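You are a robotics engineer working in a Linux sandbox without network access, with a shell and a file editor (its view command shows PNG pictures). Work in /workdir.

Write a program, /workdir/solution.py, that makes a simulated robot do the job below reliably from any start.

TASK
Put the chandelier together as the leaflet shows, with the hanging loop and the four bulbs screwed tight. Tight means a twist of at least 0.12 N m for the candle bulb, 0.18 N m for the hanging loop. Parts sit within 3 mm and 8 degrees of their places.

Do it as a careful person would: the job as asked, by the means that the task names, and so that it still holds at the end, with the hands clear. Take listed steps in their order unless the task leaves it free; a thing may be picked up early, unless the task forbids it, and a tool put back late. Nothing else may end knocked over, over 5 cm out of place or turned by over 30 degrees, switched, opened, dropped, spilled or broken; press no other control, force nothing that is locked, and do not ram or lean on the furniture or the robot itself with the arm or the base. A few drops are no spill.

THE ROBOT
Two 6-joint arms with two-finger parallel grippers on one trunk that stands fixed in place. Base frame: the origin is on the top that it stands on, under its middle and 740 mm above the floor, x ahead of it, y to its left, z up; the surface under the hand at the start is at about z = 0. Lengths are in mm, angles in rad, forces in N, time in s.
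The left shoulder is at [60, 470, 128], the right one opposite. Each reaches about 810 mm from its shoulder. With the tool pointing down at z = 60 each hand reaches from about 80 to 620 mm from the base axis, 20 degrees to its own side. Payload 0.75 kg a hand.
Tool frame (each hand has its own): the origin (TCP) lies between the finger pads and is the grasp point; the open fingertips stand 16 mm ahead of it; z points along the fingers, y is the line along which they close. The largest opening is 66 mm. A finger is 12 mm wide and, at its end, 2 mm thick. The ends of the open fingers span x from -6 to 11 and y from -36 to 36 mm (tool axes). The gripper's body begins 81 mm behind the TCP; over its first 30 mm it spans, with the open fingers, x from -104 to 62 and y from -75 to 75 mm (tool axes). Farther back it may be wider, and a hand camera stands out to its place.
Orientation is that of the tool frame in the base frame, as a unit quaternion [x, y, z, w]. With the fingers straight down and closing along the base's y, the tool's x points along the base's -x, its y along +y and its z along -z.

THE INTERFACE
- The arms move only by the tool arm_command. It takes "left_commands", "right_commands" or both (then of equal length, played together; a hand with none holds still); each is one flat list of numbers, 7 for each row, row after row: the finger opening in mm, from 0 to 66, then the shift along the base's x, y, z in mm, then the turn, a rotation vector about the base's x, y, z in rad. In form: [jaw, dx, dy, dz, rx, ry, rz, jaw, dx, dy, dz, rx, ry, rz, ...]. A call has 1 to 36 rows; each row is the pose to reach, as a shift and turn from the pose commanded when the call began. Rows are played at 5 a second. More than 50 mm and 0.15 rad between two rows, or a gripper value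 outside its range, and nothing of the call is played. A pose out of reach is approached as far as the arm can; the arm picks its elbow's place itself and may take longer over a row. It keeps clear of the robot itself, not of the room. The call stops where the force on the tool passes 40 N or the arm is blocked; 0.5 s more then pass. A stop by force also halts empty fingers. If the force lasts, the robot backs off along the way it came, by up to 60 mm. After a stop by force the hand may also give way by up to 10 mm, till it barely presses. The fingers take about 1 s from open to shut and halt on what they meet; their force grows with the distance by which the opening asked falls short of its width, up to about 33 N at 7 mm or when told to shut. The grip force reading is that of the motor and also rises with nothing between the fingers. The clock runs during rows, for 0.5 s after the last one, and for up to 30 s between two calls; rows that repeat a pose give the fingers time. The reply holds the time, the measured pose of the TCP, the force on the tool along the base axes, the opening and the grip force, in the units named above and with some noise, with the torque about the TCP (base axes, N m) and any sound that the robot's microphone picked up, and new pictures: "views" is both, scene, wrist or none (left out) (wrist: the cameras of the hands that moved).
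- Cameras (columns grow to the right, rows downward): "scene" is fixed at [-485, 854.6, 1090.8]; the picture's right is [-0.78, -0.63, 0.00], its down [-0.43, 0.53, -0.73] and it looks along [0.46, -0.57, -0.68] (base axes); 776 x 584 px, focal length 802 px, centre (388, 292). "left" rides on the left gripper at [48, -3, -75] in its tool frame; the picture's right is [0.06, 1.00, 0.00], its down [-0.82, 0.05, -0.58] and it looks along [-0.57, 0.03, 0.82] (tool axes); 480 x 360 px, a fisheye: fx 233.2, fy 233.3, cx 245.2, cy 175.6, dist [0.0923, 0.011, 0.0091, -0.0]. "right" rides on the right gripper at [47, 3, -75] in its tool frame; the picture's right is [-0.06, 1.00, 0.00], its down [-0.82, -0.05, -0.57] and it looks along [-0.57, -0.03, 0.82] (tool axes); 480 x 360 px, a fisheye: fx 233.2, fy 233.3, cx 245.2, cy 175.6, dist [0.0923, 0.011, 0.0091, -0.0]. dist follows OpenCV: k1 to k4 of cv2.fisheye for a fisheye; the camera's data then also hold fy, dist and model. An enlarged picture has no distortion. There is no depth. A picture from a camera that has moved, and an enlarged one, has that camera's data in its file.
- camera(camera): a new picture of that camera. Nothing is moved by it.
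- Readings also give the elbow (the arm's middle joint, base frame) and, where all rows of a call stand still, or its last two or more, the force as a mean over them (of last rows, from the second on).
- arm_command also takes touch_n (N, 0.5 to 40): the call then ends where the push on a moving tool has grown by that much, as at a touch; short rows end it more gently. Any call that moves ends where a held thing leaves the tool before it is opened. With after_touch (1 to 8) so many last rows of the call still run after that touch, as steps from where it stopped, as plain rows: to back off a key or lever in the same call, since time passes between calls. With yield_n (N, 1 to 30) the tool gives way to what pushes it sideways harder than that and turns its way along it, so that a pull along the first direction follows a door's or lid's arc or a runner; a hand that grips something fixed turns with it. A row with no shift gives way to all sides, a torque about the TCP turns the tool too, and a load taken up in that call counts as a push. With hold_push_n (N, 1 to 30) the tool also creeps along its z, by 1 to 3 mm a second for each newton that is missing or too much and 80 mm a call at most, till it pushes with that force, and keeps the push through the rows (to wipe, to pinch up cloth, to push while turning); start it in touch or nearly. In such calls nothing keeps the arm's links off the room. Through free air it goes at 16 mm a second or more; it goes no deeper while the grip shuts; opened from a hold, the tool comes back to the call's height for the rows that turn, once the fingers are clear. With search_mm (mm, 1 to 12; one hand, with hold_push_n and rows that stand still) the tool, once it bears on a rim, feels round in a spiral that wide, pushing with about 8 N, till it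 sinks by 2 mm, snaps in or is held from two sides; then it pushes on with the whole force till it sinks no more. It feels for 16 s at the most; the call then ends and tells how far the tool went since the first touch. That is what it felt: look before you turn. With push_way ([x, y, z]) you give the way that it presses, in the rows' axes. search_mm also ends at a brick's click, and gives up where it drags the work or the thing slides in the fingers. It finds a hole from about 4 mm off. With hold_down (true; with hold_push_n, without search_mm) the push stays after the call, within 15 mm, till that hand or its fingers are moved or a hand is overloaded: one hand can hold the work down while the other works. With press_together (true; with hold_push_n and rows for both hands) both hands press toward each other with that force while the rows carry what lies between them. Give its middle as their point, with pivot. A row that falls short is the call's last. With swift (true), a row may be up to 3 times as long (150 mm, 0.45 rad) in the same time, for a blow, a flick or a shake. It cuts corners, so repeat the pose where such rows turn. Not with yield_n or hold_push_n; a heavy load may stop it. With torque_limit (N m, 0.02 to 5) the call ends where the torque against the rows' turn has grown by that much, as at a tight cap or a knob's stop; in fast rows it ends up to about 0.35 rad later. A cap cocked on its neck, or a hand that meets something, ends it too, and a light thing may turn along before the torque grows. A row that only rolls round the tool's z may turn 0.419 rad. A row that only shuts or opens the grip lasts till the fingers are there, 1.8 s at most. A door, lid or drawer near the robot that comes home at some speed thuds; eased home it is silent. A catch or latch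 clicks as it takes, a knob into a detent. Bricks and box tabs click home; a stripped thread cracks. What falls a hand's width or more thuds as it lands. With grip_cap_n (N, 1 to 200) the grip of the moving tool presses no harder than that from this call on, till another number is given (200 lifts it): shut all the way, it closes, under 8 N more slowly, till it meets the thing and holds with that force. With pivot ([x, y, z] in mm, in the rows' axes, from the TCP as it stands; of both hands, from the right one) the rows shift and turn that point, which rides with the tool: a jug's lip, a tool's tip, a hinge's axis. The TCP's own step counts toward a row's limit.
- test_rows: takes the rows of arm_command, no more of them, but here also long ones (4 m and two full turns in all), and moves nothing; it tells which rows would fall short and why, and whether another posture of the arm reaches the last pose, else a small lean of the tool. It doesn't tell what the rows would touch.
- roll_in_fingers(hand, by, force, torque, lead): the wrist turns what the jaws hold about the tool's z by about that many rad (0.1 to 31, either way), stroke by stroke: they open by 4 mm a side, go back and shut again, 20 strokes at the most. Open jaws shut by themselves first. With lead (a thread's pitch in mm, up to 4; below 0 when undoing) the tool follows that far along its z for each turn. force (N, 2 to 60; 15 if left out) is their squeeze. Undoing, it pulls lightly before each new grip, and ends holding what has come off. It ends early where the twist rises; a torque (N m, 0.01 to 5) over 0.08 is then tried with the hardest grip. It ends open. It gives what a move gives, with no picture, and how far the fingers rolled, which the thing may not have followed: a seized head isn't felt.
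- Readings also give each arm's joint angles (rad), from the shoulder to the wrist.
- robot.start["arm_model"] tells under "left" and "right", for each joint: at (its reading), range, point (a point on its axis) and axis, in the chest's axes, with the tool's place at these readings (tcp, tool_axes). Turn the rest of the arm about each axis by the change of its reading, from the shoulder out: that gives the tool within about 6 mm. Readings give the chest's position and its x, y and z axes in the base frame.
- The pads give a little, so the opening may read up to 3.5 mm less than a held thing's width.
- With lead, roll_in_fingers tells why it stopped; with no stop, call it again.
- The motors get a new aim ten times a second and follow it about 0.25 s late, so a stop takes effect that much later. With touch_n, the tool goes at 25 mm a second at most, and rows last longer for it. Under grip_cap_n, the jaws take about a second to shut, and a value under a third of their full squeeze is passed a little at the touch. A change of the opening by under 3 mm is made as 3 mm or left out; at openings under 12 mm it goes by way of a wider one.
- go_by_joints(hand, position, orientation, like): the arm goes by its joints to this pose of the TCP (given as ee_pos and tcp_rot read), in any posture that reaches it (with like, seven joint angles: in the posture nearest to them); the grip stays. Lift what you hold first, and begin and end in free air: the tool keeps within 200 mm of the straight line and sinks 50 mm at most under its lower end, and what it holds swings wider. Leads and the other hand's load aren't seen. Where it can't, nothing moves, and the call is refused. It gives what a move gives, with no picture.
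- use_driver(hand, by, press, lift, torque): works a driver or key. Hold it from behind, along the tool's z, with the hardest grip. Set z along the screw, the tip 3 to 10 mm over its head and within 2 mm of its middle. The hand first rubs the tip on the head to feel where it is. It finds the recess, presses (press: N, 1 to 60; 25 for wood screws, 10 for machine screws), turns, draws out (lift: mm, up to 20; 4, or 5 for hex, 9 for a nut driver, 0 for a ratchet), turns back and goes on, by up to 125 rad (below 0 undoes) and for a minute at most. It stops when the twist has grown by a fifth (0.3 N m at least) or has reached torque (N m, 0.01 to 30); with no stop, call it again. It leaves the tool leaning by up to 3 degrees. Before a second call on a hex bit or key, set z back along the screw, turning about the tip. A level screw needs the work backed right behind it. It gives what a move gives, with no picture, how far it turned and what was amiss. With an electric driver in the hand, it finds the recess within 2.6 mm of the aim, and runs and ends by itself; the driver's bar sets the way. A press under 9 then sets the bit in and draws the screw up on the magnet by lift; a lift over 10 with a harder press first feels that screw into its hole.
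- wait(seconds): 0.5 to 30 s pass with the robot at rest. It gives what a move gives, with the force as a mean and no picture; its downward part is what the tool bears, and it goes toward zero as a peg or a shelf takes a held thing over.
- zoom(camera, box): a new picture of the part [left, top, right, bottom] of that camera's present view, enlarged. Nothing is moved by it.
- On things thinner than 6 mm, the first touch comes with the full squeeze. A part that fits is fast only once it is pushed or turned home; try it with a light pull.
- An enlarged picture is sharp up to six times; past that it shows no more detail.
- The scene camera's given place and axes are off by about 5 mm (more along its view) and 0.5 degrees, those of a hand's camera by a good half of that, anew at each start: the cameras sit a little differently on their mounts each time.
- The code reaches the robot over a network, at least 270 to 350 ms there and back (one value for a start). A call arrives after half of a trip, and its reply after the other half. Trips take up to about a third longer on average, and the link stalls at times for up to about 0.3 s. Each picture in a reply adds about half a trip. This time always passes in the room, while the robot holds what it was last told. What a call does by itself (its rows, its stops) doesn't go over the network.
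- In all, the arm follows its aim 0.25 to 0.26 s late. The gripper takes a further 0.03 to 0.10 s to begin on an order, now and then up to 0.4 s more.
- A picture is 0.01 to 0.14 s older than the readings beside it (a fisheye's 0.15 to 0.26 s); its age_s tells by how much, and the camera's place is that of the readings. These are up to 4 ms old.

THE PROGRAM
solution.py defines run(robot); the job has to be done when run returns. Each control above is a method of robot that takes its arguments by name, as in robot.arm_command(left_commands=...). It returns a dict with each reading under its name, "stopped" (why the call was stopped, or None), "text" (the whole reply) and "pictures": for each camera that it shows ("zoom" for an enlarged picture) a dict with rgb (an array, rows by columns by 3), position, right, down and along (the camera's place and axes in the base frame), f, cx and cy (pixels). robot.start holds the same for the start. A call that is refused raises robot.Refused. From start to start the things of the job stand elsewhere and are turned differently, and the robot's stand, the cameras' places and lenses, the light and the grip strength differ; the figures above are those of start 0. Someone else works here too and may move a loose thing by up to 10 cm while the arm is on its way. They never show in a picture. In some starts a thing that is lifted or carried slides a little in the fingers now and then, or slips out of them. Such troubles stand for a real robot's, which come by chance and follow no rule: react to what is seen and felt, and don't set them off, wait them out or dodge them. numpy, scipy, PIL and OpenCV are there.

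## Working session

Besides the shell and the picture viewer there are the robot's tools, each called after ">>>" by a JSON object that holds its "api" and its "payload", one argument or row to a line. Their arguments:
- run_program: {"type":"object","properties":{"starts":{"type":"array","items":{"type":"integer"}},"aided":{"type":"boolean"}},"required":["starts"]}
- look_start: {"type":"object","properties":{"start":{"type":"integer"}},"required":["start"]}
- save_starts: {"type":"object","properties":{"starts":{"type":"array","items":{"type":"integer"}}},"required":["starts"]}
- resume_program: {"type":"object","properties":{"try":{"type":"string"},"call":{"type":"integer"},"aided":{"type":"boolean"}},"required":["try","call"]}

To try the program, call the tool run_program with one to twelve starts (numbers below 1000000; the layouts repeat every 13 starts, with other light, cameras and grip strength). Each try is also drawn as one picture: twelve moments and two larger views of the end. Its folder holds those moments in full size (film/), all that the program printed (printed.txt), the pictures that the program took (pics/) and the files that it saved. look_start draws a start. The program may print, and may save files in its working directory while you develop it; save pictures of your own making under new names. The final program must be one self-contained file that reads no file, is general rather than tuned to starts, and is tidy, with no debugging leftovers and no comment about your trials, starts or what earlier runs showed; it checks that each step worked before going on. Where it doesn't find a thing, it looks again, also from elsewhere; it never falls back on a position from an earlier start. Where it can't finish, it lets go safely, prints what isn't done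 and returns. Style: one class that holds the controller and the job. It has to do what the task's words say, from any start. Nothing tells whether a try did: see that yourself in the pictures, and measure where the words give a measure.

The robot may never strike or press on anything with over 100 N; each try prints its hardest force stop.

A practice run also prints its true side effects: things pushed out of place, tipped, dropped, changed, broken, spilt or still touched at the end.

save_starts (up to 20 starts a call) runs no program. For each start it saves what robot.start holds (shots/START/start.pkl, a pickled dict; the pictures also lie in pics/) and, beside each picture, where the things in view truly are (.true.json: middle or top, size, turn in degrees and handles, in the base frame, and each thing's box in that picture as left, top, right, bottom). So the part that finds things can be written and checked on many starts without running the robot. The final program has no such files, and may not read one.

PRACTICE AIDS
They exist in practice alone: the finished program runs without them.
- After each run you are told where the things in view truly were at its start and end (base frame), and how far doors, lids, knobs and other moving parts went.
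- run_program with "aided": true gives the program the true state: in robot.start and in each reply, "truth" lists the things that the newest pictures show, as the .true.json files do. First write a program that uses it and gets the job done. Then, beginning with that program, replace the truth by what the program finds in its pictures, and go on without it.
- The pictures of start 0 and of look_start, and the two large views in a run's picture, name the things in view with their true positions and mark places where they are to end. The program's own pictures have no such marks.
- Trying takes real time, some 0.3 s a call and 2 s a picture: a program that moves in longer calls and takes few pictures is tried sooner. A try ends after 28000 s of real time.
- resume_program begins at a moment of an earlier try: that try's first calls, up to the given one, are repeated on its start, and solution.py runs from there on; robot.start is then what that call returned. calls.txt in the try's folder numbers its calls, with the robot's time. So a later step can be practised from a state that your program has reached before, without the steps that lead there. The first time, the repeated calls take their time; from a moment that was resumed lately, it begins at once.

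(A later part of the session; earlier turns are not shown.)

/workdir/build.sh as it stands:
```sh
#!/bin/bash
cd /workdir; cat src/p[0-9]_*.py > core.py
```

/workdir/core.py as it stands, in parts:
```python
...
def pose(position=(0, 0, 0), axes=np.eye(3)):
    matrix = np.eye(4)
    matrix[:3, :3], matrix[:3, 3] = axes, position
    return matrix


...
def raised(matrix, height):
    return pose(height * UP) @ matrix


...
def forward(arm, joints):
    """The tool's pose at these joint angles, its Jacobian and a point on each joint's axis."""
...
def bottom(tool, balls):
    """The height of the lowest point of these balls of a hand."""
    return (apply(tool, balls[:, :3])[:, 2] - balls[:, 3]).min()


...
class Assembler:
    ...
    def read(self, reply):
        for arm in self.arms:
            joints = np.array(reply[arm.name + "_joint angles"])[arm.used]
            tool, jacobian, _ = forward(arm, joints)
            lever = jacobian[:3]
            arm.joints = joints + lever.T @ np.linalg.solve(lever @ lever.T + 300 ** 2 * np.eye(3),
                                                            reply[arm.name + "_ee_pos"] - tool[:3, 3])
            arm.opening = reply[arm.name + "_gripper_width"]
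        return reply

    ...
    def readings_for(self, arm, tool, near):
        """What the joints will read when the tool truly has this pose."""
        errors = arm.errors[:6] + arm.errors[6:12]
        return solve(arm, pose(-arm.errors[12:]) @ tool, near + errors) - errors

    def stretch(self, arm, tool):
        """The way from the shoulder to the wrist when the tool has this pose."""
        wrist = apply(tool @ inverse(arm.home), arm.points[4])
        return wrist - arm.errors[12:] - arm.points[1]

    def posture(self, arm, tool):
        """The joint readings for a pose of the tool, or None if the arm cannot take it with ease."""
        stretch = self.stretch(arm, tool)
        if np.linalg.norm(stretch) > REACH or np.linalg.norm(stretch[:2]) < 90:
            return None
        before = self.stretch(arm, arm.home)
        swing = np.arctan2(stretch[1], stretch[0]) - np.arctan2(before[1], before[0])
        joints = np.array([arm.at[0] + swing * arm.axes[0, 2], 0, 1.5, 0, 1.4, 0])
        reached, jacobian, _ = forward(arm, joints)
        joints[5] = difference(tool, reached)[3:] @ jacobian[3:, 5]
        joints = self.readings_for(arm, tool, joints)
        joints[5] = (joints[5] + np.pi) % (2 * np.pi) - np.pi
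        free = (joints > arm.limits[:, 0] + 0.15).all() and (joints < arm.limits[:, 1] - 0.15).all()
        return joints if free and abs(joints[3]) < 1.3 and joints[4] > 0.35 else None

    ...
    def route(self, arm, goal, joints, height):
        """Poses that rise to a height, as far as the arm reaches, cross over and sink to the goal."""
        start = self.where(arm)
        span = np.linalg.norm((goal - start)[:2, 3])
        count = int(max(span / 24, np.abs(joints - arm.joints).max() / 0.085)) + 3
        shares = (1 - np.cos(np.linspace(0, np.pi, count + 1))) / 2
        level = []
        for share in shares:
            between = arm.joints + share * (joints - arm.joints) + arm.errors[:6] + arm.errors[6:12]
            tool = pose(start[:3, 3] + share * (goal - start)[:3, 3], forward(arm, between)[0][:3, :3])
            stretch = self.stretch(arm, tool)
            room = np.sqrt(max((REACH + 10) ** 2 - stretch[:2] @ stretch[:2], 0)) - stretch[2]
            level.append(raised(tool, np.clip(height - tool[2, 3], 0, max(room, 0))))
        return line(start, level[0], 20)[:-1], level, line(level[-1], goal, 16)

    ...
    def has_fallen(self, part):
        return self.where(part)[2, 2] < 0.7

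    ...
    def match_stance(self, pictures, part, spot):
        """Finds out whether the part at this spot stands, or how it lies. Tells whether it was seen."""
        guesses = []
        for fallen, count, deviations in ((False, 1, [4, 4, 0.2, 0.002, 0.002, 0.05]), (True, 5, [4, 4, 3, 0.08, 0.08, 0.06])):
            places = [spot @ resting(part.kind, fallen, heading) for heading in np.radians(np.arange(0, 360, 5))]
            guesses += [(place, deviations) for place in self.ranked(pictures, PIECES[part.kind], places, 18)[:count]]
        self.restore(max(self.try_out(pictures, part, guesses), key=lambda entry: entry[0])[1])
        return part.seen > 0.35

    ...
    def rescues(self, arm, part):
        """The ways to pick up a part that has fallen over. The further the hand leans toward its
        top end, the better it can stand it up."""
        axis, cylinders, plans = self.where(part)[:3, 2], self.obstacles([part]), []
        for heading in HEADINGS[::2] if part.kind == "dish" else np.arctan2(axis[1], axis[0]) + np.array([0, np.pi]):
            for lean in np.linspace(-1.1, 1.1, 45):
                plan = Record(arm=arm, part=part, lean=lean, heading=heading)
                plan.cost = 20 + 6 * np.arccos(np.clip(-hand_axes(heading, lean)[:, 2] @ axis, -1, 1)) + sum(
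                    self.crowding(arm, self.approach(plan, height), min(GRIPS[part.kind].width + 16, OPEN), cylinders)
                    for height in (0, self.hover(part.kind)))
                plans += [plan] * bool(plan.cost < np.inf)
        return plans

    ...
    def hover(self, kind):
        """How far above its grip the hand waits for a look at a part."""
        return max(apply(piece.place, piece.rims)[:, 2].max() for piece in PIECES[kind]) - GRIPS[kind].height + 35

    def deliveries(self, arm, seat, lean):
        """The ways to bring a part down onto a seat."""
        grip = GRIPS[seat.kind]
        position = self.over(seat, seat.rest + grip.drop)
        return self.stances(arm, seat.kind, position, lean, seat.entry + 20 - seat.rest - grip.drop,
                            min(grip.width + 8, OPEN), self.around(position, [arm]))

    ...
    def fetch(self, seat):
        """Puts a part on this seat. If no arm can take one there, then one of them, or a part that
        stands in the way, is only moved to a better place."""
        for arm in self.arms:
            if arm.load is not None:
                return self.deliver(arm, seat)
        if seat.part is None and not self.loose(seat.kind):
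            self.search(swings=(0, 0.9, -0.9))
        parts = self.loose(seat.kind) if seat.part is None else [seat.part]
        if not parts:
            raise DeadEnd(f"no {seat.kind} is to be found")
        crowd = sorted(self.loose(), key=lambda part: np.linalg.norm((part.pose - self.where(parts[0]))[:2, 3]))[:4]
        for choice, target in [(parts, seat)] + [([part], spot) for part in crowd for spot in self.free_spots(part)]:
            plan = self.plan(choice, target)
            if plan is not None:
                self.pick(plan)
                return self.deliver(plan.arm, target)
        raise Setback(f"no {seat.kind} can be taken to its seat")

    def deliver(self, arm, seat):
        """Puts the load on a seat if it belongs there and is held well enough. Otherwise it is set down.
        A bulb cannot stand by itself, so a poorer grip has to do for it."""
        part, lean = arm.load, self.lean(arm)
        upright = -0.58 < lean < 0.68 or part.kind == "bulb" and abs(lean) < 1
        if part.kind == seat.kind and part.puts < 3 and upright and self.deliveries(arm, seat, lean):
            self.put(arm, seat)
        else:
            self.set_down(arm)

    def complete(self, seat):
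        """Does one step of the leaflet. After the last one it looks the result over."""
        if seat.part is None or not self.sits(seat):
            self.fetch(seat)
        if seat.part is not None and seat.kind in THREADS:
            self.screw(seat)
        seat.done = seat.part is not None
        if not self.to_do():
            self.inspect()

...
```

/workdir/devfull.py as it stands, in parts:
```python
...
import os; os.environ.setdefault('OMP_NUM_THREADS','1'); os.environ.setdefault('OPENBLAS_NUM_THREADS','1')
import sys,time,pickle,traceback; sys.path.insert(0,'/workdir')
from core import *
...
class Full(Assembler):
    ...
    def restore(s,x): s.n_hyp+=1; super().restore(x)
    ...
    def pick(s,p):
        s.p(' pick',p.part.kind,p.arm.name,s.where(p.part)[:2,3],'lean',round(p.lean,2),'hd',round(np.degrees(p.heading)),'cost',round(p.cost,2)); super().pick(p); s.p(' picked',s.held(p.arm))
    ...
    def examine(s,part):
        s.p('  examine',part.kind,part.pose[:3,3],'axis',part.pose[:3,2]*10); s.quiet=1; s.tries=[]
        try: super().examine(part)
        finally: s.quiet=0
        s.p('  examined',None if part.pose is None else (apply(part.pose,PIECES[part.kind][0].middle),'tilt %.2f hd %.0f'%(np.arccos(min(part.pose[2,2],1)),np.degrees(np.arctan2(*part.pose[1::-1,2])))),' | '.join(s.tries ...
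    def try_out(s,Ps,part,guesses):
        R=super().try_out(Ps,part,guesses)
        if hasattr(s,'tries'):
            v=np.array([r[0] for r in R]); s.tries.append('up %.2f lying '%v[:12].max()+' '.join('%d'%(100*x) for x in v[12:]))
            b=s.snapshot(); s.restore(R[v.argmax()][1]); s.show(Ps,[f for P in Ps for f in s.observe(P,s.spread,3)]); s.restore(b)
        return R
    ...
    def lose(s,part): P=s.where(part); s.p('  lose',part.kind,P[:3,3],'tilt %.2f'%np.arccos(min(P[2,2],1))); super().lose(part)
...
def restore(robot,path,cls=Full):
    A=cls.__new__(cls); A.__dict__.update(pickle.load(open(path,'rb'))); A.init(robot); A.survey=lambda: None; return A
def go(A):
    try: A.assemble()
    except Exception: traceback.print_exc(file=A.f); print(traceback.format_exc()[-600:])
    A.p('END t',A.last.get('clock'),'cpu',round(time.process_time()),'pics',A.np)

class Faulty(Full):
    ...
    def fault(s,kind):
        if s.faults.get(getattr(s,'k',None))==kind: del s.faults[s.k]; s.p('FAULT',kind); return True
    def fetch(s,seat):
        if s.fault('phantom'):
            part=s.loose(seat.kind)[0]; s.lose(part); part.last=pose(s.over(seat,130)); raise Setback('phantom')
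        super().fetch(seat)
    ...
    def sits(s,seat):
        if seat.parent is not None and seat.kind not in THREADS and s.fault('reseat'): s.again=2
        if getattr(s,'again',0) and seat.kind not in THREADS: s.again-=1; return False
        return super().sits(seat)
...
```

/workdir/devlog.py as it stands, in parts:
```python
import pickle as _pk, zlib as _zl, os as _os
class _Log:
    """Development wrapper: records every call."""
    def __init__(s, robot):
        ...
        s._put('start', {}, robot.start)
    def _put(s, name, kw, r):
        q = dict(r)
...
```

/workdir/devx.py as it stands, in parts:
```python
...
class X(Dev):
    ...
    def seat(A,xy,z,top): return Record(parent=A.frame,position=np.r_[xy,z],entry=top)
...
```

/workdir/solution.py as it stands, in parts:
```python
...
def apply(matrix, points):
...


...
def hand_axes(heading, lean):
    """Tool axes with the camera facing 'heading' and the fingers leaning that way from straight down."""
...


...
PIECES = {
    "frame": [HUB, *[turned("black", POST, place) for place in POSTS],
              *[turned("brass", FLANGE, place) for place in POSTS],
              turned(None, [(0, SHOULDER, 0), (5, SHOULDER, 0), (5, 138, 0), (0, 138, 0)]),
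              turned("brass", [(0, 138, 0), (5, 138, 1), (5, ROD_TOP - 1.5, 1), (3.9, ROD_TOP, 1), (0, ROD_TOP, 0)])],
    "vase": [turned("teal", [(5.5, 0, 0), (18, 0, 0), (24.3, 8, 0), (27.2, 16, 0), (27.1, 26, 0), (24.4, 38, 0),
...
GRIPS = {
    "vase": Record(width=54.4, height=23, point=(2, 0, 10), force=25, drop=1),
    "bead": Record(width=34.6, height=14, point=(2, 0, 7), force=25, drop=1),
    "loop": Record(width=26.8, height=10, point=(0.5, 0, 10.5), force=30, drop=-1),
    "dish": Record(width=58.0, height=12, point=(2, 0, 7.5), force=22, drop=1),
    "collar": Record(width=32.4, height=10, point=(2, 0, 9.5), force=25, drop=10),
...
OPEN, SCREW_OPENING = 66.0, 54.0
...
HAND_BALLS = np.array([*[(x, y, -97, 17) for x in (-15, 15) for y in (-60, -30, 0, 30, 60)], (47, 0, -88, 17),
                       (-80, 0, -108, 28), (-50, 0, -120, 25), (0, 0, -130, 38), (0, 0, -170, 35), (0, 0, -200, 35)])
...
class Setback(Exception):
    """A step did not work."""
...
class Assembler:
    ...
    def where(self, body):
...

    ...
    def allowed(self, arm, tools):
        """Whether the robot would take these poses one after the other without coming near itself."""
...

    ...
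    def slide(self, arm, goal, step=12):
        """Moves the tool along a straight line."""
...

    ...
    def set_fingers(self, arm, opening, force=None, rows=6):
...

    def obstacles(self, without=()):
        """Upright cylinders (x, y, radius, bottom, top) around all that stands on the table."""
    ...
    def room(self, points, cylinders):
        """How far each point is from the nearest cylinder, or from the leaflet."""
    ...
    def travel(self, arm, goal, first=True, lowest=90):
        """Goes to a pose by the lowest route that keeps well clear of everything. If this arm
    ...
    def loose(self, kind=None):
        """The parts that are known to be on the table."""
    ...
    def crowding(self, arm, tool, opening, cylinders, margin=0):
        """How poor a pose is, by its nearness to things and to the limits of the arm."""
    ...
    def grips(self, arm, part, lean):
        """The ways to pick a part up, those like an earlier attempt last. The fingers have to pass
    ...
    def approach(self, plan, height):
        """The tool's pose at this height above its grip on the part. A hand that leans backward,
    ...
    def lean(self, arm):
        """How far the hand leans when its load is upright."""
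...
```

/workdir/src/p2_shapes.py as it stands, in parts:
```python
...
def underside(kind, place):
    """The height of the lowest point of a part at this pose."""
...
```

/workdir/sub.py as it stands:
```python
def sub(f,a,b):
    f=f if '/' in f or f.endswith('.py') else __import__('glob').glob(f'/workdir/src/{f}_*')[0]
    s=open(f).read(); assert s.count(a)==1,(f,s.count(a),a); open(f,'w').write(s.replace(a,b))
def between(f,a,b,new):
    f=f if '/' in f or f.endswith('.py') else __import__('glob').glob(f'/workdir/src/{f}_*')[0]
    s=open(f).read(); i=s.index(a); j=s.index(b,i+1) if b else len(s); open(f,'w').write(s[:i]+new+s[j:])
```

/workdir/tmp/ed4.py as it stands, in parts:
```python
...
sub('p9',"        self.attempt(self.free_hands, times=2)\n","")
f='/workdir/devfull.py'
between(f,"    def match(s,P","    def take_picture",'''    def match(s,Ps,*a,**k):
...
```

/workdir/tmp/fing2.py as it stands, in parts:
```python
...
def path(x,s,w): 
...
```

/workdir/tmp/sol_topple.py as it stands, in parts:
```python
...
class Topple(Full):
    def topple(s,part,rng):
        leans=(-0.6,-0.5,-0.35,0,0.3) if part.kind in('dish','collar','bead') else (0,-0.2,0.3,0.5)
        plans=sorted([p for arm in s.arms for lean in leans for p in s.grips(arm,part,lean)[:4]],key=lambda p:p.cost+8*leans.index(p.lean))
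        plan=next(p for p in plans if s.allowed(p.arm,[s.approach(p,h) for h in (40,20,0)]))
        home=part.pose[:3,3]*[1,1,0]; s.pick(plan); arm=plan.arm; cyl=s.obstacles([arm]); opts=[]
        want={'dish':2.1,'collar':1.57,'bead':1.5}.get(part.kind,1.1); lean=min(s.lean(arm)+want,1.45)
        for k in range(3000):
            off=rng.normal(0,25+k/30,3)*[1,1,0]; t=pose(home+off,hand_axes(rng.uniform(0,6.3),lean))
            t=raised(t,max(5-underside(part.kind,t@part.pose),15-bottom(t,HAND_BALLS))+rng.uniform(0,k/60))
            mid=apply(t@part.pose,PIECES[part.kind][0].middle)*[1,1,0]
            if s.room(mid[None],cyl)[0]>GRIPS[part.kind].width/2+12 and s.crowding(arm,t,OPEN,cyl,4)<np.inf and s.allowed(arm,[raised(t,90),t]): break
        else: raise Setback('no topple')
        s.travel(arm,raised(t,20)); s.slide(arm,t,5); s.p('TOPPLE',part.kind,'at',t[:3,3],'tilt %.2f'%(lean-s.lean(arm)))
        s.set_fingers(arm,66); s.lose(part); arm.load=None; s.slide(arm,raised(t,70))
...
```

```bash
cd /workdir && cat > tmp/ed8.py <<'EOF'
import sys; sys.path.insert(0,'/workdir')
from sub import *
sub('p6','''    def stretch(self, arm, tool):''','''    def feasible(self, arm, tool, near):
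        """This pose of the tool, or the one that it gets when the joints keep off their ends."""
        joints = np.clip(self.readings_for(arm, tool, near), *(arm.limits + [0.1, -0.1]).T)
        return pose(arm.errors[12:]) @ forward(arm, joints + arm.errors[:6] + arm.errors[6:12])[0]

    def stretch(self, arm, tool):''')
sub('p6','''            between = arm.joints + share * (joints - arm.joints) + arm.errors[:6] + arm.errors[6:12]
            tool = pose(start[:3, 3] + share * (goal - start)[:3, 3], forward(arm, between)[0][:3, :3])
''','''            between = arm.joints + share * (joints - arm.joints)
            tool = pose(start[:3, 3] + share * (goal - start)[:3, 3], self.tool_at(arm, between)[:3, :3])
''')
sub('p6','''            level.append(raised(tool, np.clip(height - tool[2, 3], 0, max(room, 0))))
''','''            tool = raised(tool, np.clip(height - tool[2, 3], 0, max(room, 0)))
            level.append(self.tool_at(arm, self.off_ends(arm, self.readings_for(arm, tool, between))))
''')
between('p6','    def feasible(','    def stretch(','''    def tool_at(self, arm, joints):
        """The tool's true pose when the joints read thus."""
        return pose(arm.errors[12:]) @ forward(arm, joints + arm.errors[:6] + arm.errors[6:12])[0]

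    def off_ends(self, arm, joints):
        return np.clip(joints, arm.limits[:, 0] + 0.1, arm.limits[:, 1] - 0.1)

''')
sub('p6','''            joints = self.readings_for(arm, tool, joints)
            moving''','''            joints = self.off_ends(arm, self.readings_for(arm, tool, joints))
            moving''')
sub('p8','''                    for height in (0, self.hover(part.kind)))''','''                    for height in np.linspace(0, self.hover(part.kind), 4))''')
sub('p9','''        for arm in self.arms:
            if arm.load is not None:
                return self.deliver(arm, seat)
        if seat.part is None and''','''        if seat.part is None and''')
sub('p9','''        if part.kind == seat.kind and part.puts < 3 and upright and self.deliveries(arm, seat, lean):''',
'''        wanted = part.kind == seat.kind and seat.part is None
        if wanted and part.puts < 3 and upright and self.deliveries(arm, seat, lean):''')
sub('p9','''        if seat.part is None or not self.sits(seat):
            self.fetch(seat)
''','''        for arm in self.arms:
            if arm.load is not None:
                self.deliver(arm, seat)
        if seat.part is None or not self.sits(seat):
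            self.fetch(seat)
''')
sub('devfull.py',"s.tries.append('up %.2f lying '%v[:12].max()+' '.join('%d'%(100*x) for x in v[12:]))","s.tries.append('up %.2f lying '%v[0]+' '.join('%d'%(100*x) for x in v[1:]))")
EOF
python3 tmp/ed8.py && ./build.sh && python3 -c "import core" && ls runs/036_start156/st runs/036_start157/st runs/036_start154/st
```

```text
runs/036_start154/st:
down0.pkl
down1.pkl
down2.pkl
down3.pkl
down5.pkl
down6.pkl
noplan1817.pkl
setback1342.pkl
setback1529.pkl
setback1632.pkl
setback480.pkl
setback849.pkl
t0.pkl
t1.pkl
t2.pkl
t3.pkl
t4.pkl
t5.pkl
t6.pkl

runs/036_start156/st:
down0.pkl
down1.pkl
down2.pkl
down3.pkl
down4.pkl
down5.pkl
down6.pkl
noplan402.pkl
t0.pkl
t1.pkl
t2.pkl
t3.pkl
t4.pkl
t5.pkl
t6.pkl

runs/036_start157/st:
down0.pkl
down1.pkl
down3.pkl
down4.pkl
down5.pkl
down6.pkl
noplan662.pkl
setback266.pkl
setback433.pkl
setback476.pkl
setback516.pkl
setback553.pkl
setback586.pkl
setback635.pkl
t0.pkl
t1.pkl
t2.pkl
t3.pkl
t4.pkl
t5.pkl
t6.pkl
```

```bash
cd /workdir && for f in $(grep -l "has slipped" runs/*/dev.txt); do echo == $f; n=$(grep -n "has slipped" $f | head -1 | cut -d: -f1); sed -n "$((n-7)),$((n+30))p" $f | grep -v "  pic \|park\|places\|settle" | cut -c1-200 | head -14; done
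```

```text
== runs/032_start124/dev.txt
[402]   STOPPED stopped in row 11 (right hand): the force on the tool passed its limit at 40 N (the readings are from after th
[402] SETBACK in free_hands : the right arm was stopped: stopped in row 11 (right hand): the force on the tool passed its limit at 40 N (the readings are from after the stop); the commanded pose is no
[403]  set down loop
[405]   STOPPED stopped in row 9 (right hand): the held thing left the tool; the commanded pose is now the measured one
[405] SETBACK in free_hands : the loop has slipped out of the fingers
[406] END t 1102.5 cpu 49 pics 125
== runs/032_start125/dev.txt
[213]    look True loop at [ 42.4 -81.4  -0.5] tilt [-0.3  0.4]  frame [188.8  31.2] 0.7 F [3.7, -7.2, 0.5]
[217]    look True loop at [ 42.3 -81.4  -0.5] tilt [-0.3  0.5]  frame [188.8  31.2] 0.7 F [0.9, -3.2, -0.1]
[221]   STOPPED stopped in row 6 (left hand): the held thing left the tool; the commanded pose is now the measured one
[221] SETBACK in complete : the loop has slipped out of the fingers
[221]  recover
[224]  inspect
[237]  INSPECTED 6 frame:1.72 vase:1.60 bead:1.80 todo 17
[237]  search ['loop']
[240]  searched, missing []
[240] STEP 2 loop t 663.1 cpu 36
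[241]  pick loop left [320.  38.] lean 0.0 hd 290 cost 0.22
[244]    look True loop at [ 43.9 -80.3  -0.1] tilt [-0.   0.1]  frame [188.7  31.2] 0.7 F [2.3, -4.9, 1.5]
[248]    look True loop at [ 43.5 -80.7  -0.2] tilt [-0.   0.2]  frame [188.7  31.2] 0.7 F [0.9, -1.8, -0.4]
[254]  picked held [ 2.   0.  10.2] lean -0.02 w 25.2 f 27.8
== runs/033_start130/dev.txt
[248]    look True dish at [-90.7 119.5  -0.5] tilt [-0.1  0. ]  frame [179.2  31.7] -0.4 F [-0.3, 0.8, -2.2]
[252]    look True dish at [-90.6 119.6  -0.5] tilt [-0.1  0. ]  frame [179.2  31.7] -0.4 F [0.1, -2.2, -1.0]
[256]   STOPPED stopped in row 8 (left hand): the held thing left the tool; the commanded pose is now the measured one
[256] SETBACK in complete : the dish has slipped out of the fingers
[256]  recover
[259]  inspect
[272]  INSPECTED 6 frame:1.76 vase:1.76 bead:1.86 loop:1.68 todo 16
[272]  search ['dish']
[279]  searched, missing []
[279] STEP 3 dish t 785.3 cpu 49
[280]  pick dish left [186.6 252.8] lean 0.0 hd 0 cost 0.3
[283]    look True dish at [-82.5 132.5  -0.5] tilt [-0.1  0.1]  frame [179.3  31.9] -0.4 F [1.9, -1.3, -0.2]
[287]    look True dish at [-82.5 132.5  -0.5] tilt [-0.1  0.1]  frame [179.3  31.9] -0.4 F [1.1, -1.0, -1.9]
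[289]  picked held [1.8 0.  7.2] lean -0.00 w 57.2 f 18.9
== runs/033_start135/dev.txt
[1070]    look True bulb at [ 25.8 -95.5  35.4] tilt [0.4 0.7] held [ -2.9  -0.9 -13.7] lean 0.18 w 28.0 f 17.0 frame [177.1  33.5] -6.0 F [2.6, 4.0, 0.7]
[1073]     load seen 0.83 
[1073]    look True bulb at [ 24.3 -98.7  26.2] tilt [-0.6 -0.4] held [ -3.   -0.7 -13.7] lean 0.19 w 28.0 f 17.4 frame [177.2  33.4] -6.0 F [1.5, 1.6, -0.8]
[1076] SETBACK in complete : the bulb has slipped out of the fingers
[1076]  recover
[1080]  inspect
[1094]  INSPECTED 6 frame:1.45 vase:1.69 bead:1.93 loop:1.75 dish:1.56 dish:1.33 dish:1.59 dish:1.60 collar:1.39 collar:1.24 collar:1.51 collar:0.63 sleeve:1.57 sleeve:1.80 sleeve:1.76 sleeve:1.17 bul
[1094]  search ['bulb']
== runs/033_start138/dev.txt
[525]     load seen 0.68 searched
[525]    look True collar at [  0.1  -0.1 108.6] tilt [  3.3 -22.5] held [ 0.5 -0.   8.3] lean 0.39 w 31.0 f 19.7 frame [188.6  30.6] -0.0 F [0.2, 0.5, 0.3]
[525]   entered
[526]   STOPPED stopped in row 7 (left hand): the force on the tool changed by as much as was asked; the commanded pose now li
[527] SETBACK in complete : the collar has slipped out of the fingers
[527]  recover
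[530]   let go at [  0.  -11.1  23. ] 
[530]  inspect
[544]  INSPECTED 6 frame:1.61 vase:1.58 bead:1.93 loop:1.54 dish:1.32 dish:1.40 dish:1.44 dish:1.56 collar:1.26 collar:0.64(LOST) todo 11
[544]  search ['collar']
[551]  searched, missing []
[551] STEP 8 collar t 1408.0 cpu 95
[552]  pick collar left [265.9 250.9] lean 0.0 hd 320 cost 0.21
[555]    look True collar at [-11.  131.   -0.1] tilt [-0.1  0.1]  frame [187.6  31.7] -0.4 F [1.5, -2.5, -1.7]
== runs/035_start145/dev.txt
[274]    look True dish at [-81.8  51.4  -0.7] tilt [-0.   0.2]  frame [183.2  31. ] 0.4 F [0.4, -2.5, -1.7]
[276]  picked held [2.7 0.  8. ] lean 0.01 w 57.0 f 21.1
[277]   STOPPED stopped in row 4 (left hand): the held thing left the tool; the commanded pose is now the measured one
[277] SETBACK in complete : the dish has slipped out of the fingers
[277]  recover
[281]  inspect
[295]  INSPECTED 6 frame:1.68 vase:1.60 bead:1.90 loop:1.68 todo 16
[295]  search ['dish']
[302]  searched, missing []
[302] STEP 3 dish t 862.3 cpu 77
[303]  pick dish left [-24. 140.] lean 0.0 hd 230 cost 0.28
[307]    look False dish at [-116.5   22.3   -0.9] tilt [-0.1  0.2]  frame [183.3  31.1] 0.4 F [-0.6, -0.1, -1.7]
[307] SETBACK in complete : the dish is not where it was expected
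[307]  recover
== runs/035_start147/dev.txt
[373]    look True collar at [ 22.4 338.1  -0.4] tilt [-0.1  0.1]  frame [187.5  31.2] -2.8 F [0.6, -0.4, -0.4]
[375]  picked held [ 2.7  0.  10.1] lean 0.00 w 31.5 f 22.8
[376]   STOPPED stopped in row 12 (left hand): the held thing left the tool; the commanded pose is now the measured one
[376]   SOUND heard: thud
[376] SETBACK in complete : the collar has slipped out of the fingers
[376]  recover
[379]  inspect
[393]  INSPECTED 6 frame:1.78 vase:1.73 bead:1.94 loop:1.69 dish:1.64 dish:1.44 dish:1.67 dish:1.68 todo 12
[393]  search ['collar']
[399]  searched, missing []
[399] STEP 7 collar t 1028.8 cpu 77
[400]  pick collar left [324. 440.] lean 0.0 hd 0 cost 0.25
[403]    look True collar at [ 31.5 327.4  -0.3] tilt [-0.1  0.1]  frame [186.9  30.8] -2.6 F [0.9, 0.6, 0.4]
[407]    look True collar at [ 31.6 327.4  -0.2] tilt [-0.1  0.1]  frame [186.9  30.8] -2.6 F [0.5, -0.1, -2.9]
```

```bash
cd /workdir && python3 tmp/exam_test.py tmp/exam036.pkl tmp/a.png bead collar dish | cut -c1-150
```

```text
154/214 dish True 5s tilt 3.13 mid [123.7 257.4   7.2] off [1.7 1.4] 0.17 0.80 0.80 0.80 0.80 0.80
154/311 dish True 7s tilt 0.00 mid [197.7 216.3   8.5] off [1.7 2.3] 0.83 0.55 0.55 0.55 0.55 0.55
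154/1070 bead True 4s tilt 1.57 mid [  78.4 -194.    16.8] off [2.3 2. ] 0.37 0.74 0.62 0.66 0.63 0.58
154/1162 bead True 4s tilt 1.58 mid [ 381.8 -242.    17.6] off [1.7 2. ] 0.46 0.78 0.74 0.64 0.71 0.67
154/1257 bead True 3s tilt 1.58 mid [ 376.2 -359.3   17.8] off [0.2 2.8] 0.37 0.73 0.64 0.72 0.64 0.65
154/1365 bead True 3s tilt 1.58 mid [ 376.2 -360.3   16.4] off [2.1 3.7] 0.00 0.66 0.67 0.73 0.53 0.58
155/193 collar True 4s tilt 1.58 mid [262.8 240.9  16.1] off [2.8 0.9] 0.00 0.93 0.95 0.91 0.89 0.92
156/114 dish True 5s tilt 3.13 mid [-16.9 221.5   8.3] off [-0.9  1.5] 0.00 0.80 0.80 0.80 0.80 0.80
156/141 dish True 5s tilt 0.00 mid [ -6.8 177.6   8.6] off [1.2 1.6] 0.71 0.39 0.39 0.39 0.39 0.39
156/277 collar True 4s tilt 1.57 mid [258.5 214.4  15.5] off [2.5 0.4] 0.00 0.91 0.88 0.86 0.87 0.85
156/306 collar True 4s tilt 0.00 mid [359.  360.6   7.9] off [1.  0.6] 0.64 0.31 0.38 0.28 0.00 0.26
156/342 bead True 3s tilt 1.59 mid [ 139.6 -344.5   19.1] off [1.6 1.6] 0.42 0.81 0.79 0.72 0.73 0.70
156/369 bead True 3s tilt 0.00 mid [ 374.  -299.4   14. ] off [1.9 0.6] 0.82 0.73 0.74 0.67 0.78 0.78
157/177 dish True 6s tilt 3.13 mid [188.3 223.    7.6] off [2.3 1. ] 0.14 0.78 0.78 0.78 0.78 0.78
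157/248 dish True 6s tilt 0.00 mid [162.6 218.2   8.5] off [2.6 2.2] 0.82 0.53 0.53 0.53 0.53 0.53
157/363 collar True 4s tilt 1.57 mid [225.8 171.9  15.8] off [1.7 1.9] 0.23 0.94 0.97 0.93 0.98 0.95
157/392 collar True 3s tilt 0.00 mid [376.9 331.5   8.1] off [0.9 1.5] 0.74 0.41 0.32 0.27 0.37 0.31
157/419 bead True 3s tilt 1.58 mid [  65.1 -301.5   16.7] off [1.1 2.5] 0.48 0.91 0.89 0.88 0.82 0.84
```

```bash
cd /workdir && cat > tmp/ed9.py <<'EOF'
import sys; sys.path.insert(0,'/workdir')
from sub import *
sub('p7','''        self.restore(max(self.try_out(pictures, part, guesses), key=lambda entry: entry[0])[1])
''','''        (share, standing), *lying = self.try_out(pictures, part, guesses)
        self.restore(max([(share + 0.12, standing), *lying], key=lambda entry: entry[0])[1])
''')
EOF
python3 tmp/ed9.py && ./build.sh && cat > tmp/sol_mix.py <<'EOF'
import sys; sys.path.insert(0,'/workdir')
from devfull import *
class Topple(Faulty):
    def topple(s,part,rng):
        leans=(-0.6,-0.5,-0.35,0,0.3) if part.kind in('dish','collar','bead') else (0,-0.2,0.3,0.5)
        plans=sorted([p for arm in s.arms for lean in leans for p in s.grips(arm,part,lean)[:4]],key=lambda p:p.cost+8*leans.index(p.lean))
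        plan=next((p for p in plans if s.allowed(p.arm,[s.approach(p,h) for h in (40,20,0)])),None)
        if plan is None: raise Setback('no topple plan')
        home=part.pose[:3,3]*[1,1,0]; s.pick(plan); arm=plan.arm; cyl=s.obstacles([arm]); opts=[]
        want={'dish':2.1,'collar':1.57,'bead':1.5}.get(part.kind,1.1); lean=min(s.lean(arm)+want,1.45)
        for k in range(3000):
            off=rng.normal(0,25+k/30,3)*[1,1,0]; t=pose(home+off,hand_axes(rng.uniform(0,6.3),lean))
            t=raised(t,max(5-underside(part.kind,t@part.pose),15-bottom(t,HAND_BALLS))+rng.uniform(0,k/60))
            mid=apply(t@part.pose,PIECES[part.kind][0].middle)*[1,1,0]
            if s.room(mid[None],cyl)[0]>GRIPS[part.kind].width/2+12 and s.crowding(arm,t,OPEN,cyl,4)<np.inf and s.allowed(arm,[raised(t,90),t]): break
        else: raise Setback('no topple')
        s.travel(arm,raised(t,20)); s.slide(arm,t,5); s.p('TOPPLE',part.kind,'at',t[:3,3],'tilt %.2f'%(lean-s.lean(arm)))
        s.set_fingers(arm,66); s.lose(part); arm.load=None; s.slide(arm,raised(t,70)); raise Setback('toppled')
    def fetch(s,seat):
        if s.fault('topple') and s.loose(seat.kind):
            parts=s.loose(seat.kind); s.topple(parts[s.rng.integers(len(parts))],s.rng)
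        super().fetch(seat)
    def deliver(s,arm,seat):
        if s.fault('drop'):
            # let go in mid air a little beside where it was picked
            t=raised(s.where(arm),s.rng.uniform(10,40)); t=pose(s.rng.normal(0,12,3)*[1,1,0])@t; s.slide(arm,t); s.set_fingers(arm,66); s.lose(arm.load); arm.load=None; raise Setback('dropped')
        super().deliver(arm,seat)
    def plan(s,parts,seat):
        p=super().plan(parts,seat)
        if p is None: s.p('  no plan',[(b.kind,s.where(b)[:2,3].round().tolist(),bool(s.has_fallen(b))) for b in parts],'table' if seat.parent is None else 'seat')
        return p
def run(robot):
    n=int(os.getcwd().split('start')[-1]); A=Topple(robot); rng=A.rng=np.random.default_rng(n); A.faults={}
    if n%3:
        A.faults={int(rng.integers(3)):'topple',3+int(rng.integers(4)):'topple',7+int(rng.integers(4)):'topple',11+int(rng.integers(4)):'topple' if n%2 else 'drop',15+int(rng.integers(2,4)):'topple' if n%3==1 else 'drop'}
    A.p('FAULTS',A.faults); go(A)
EOF
cp tmp/sol_mix.py solution.py
```

```text
(no output)
```

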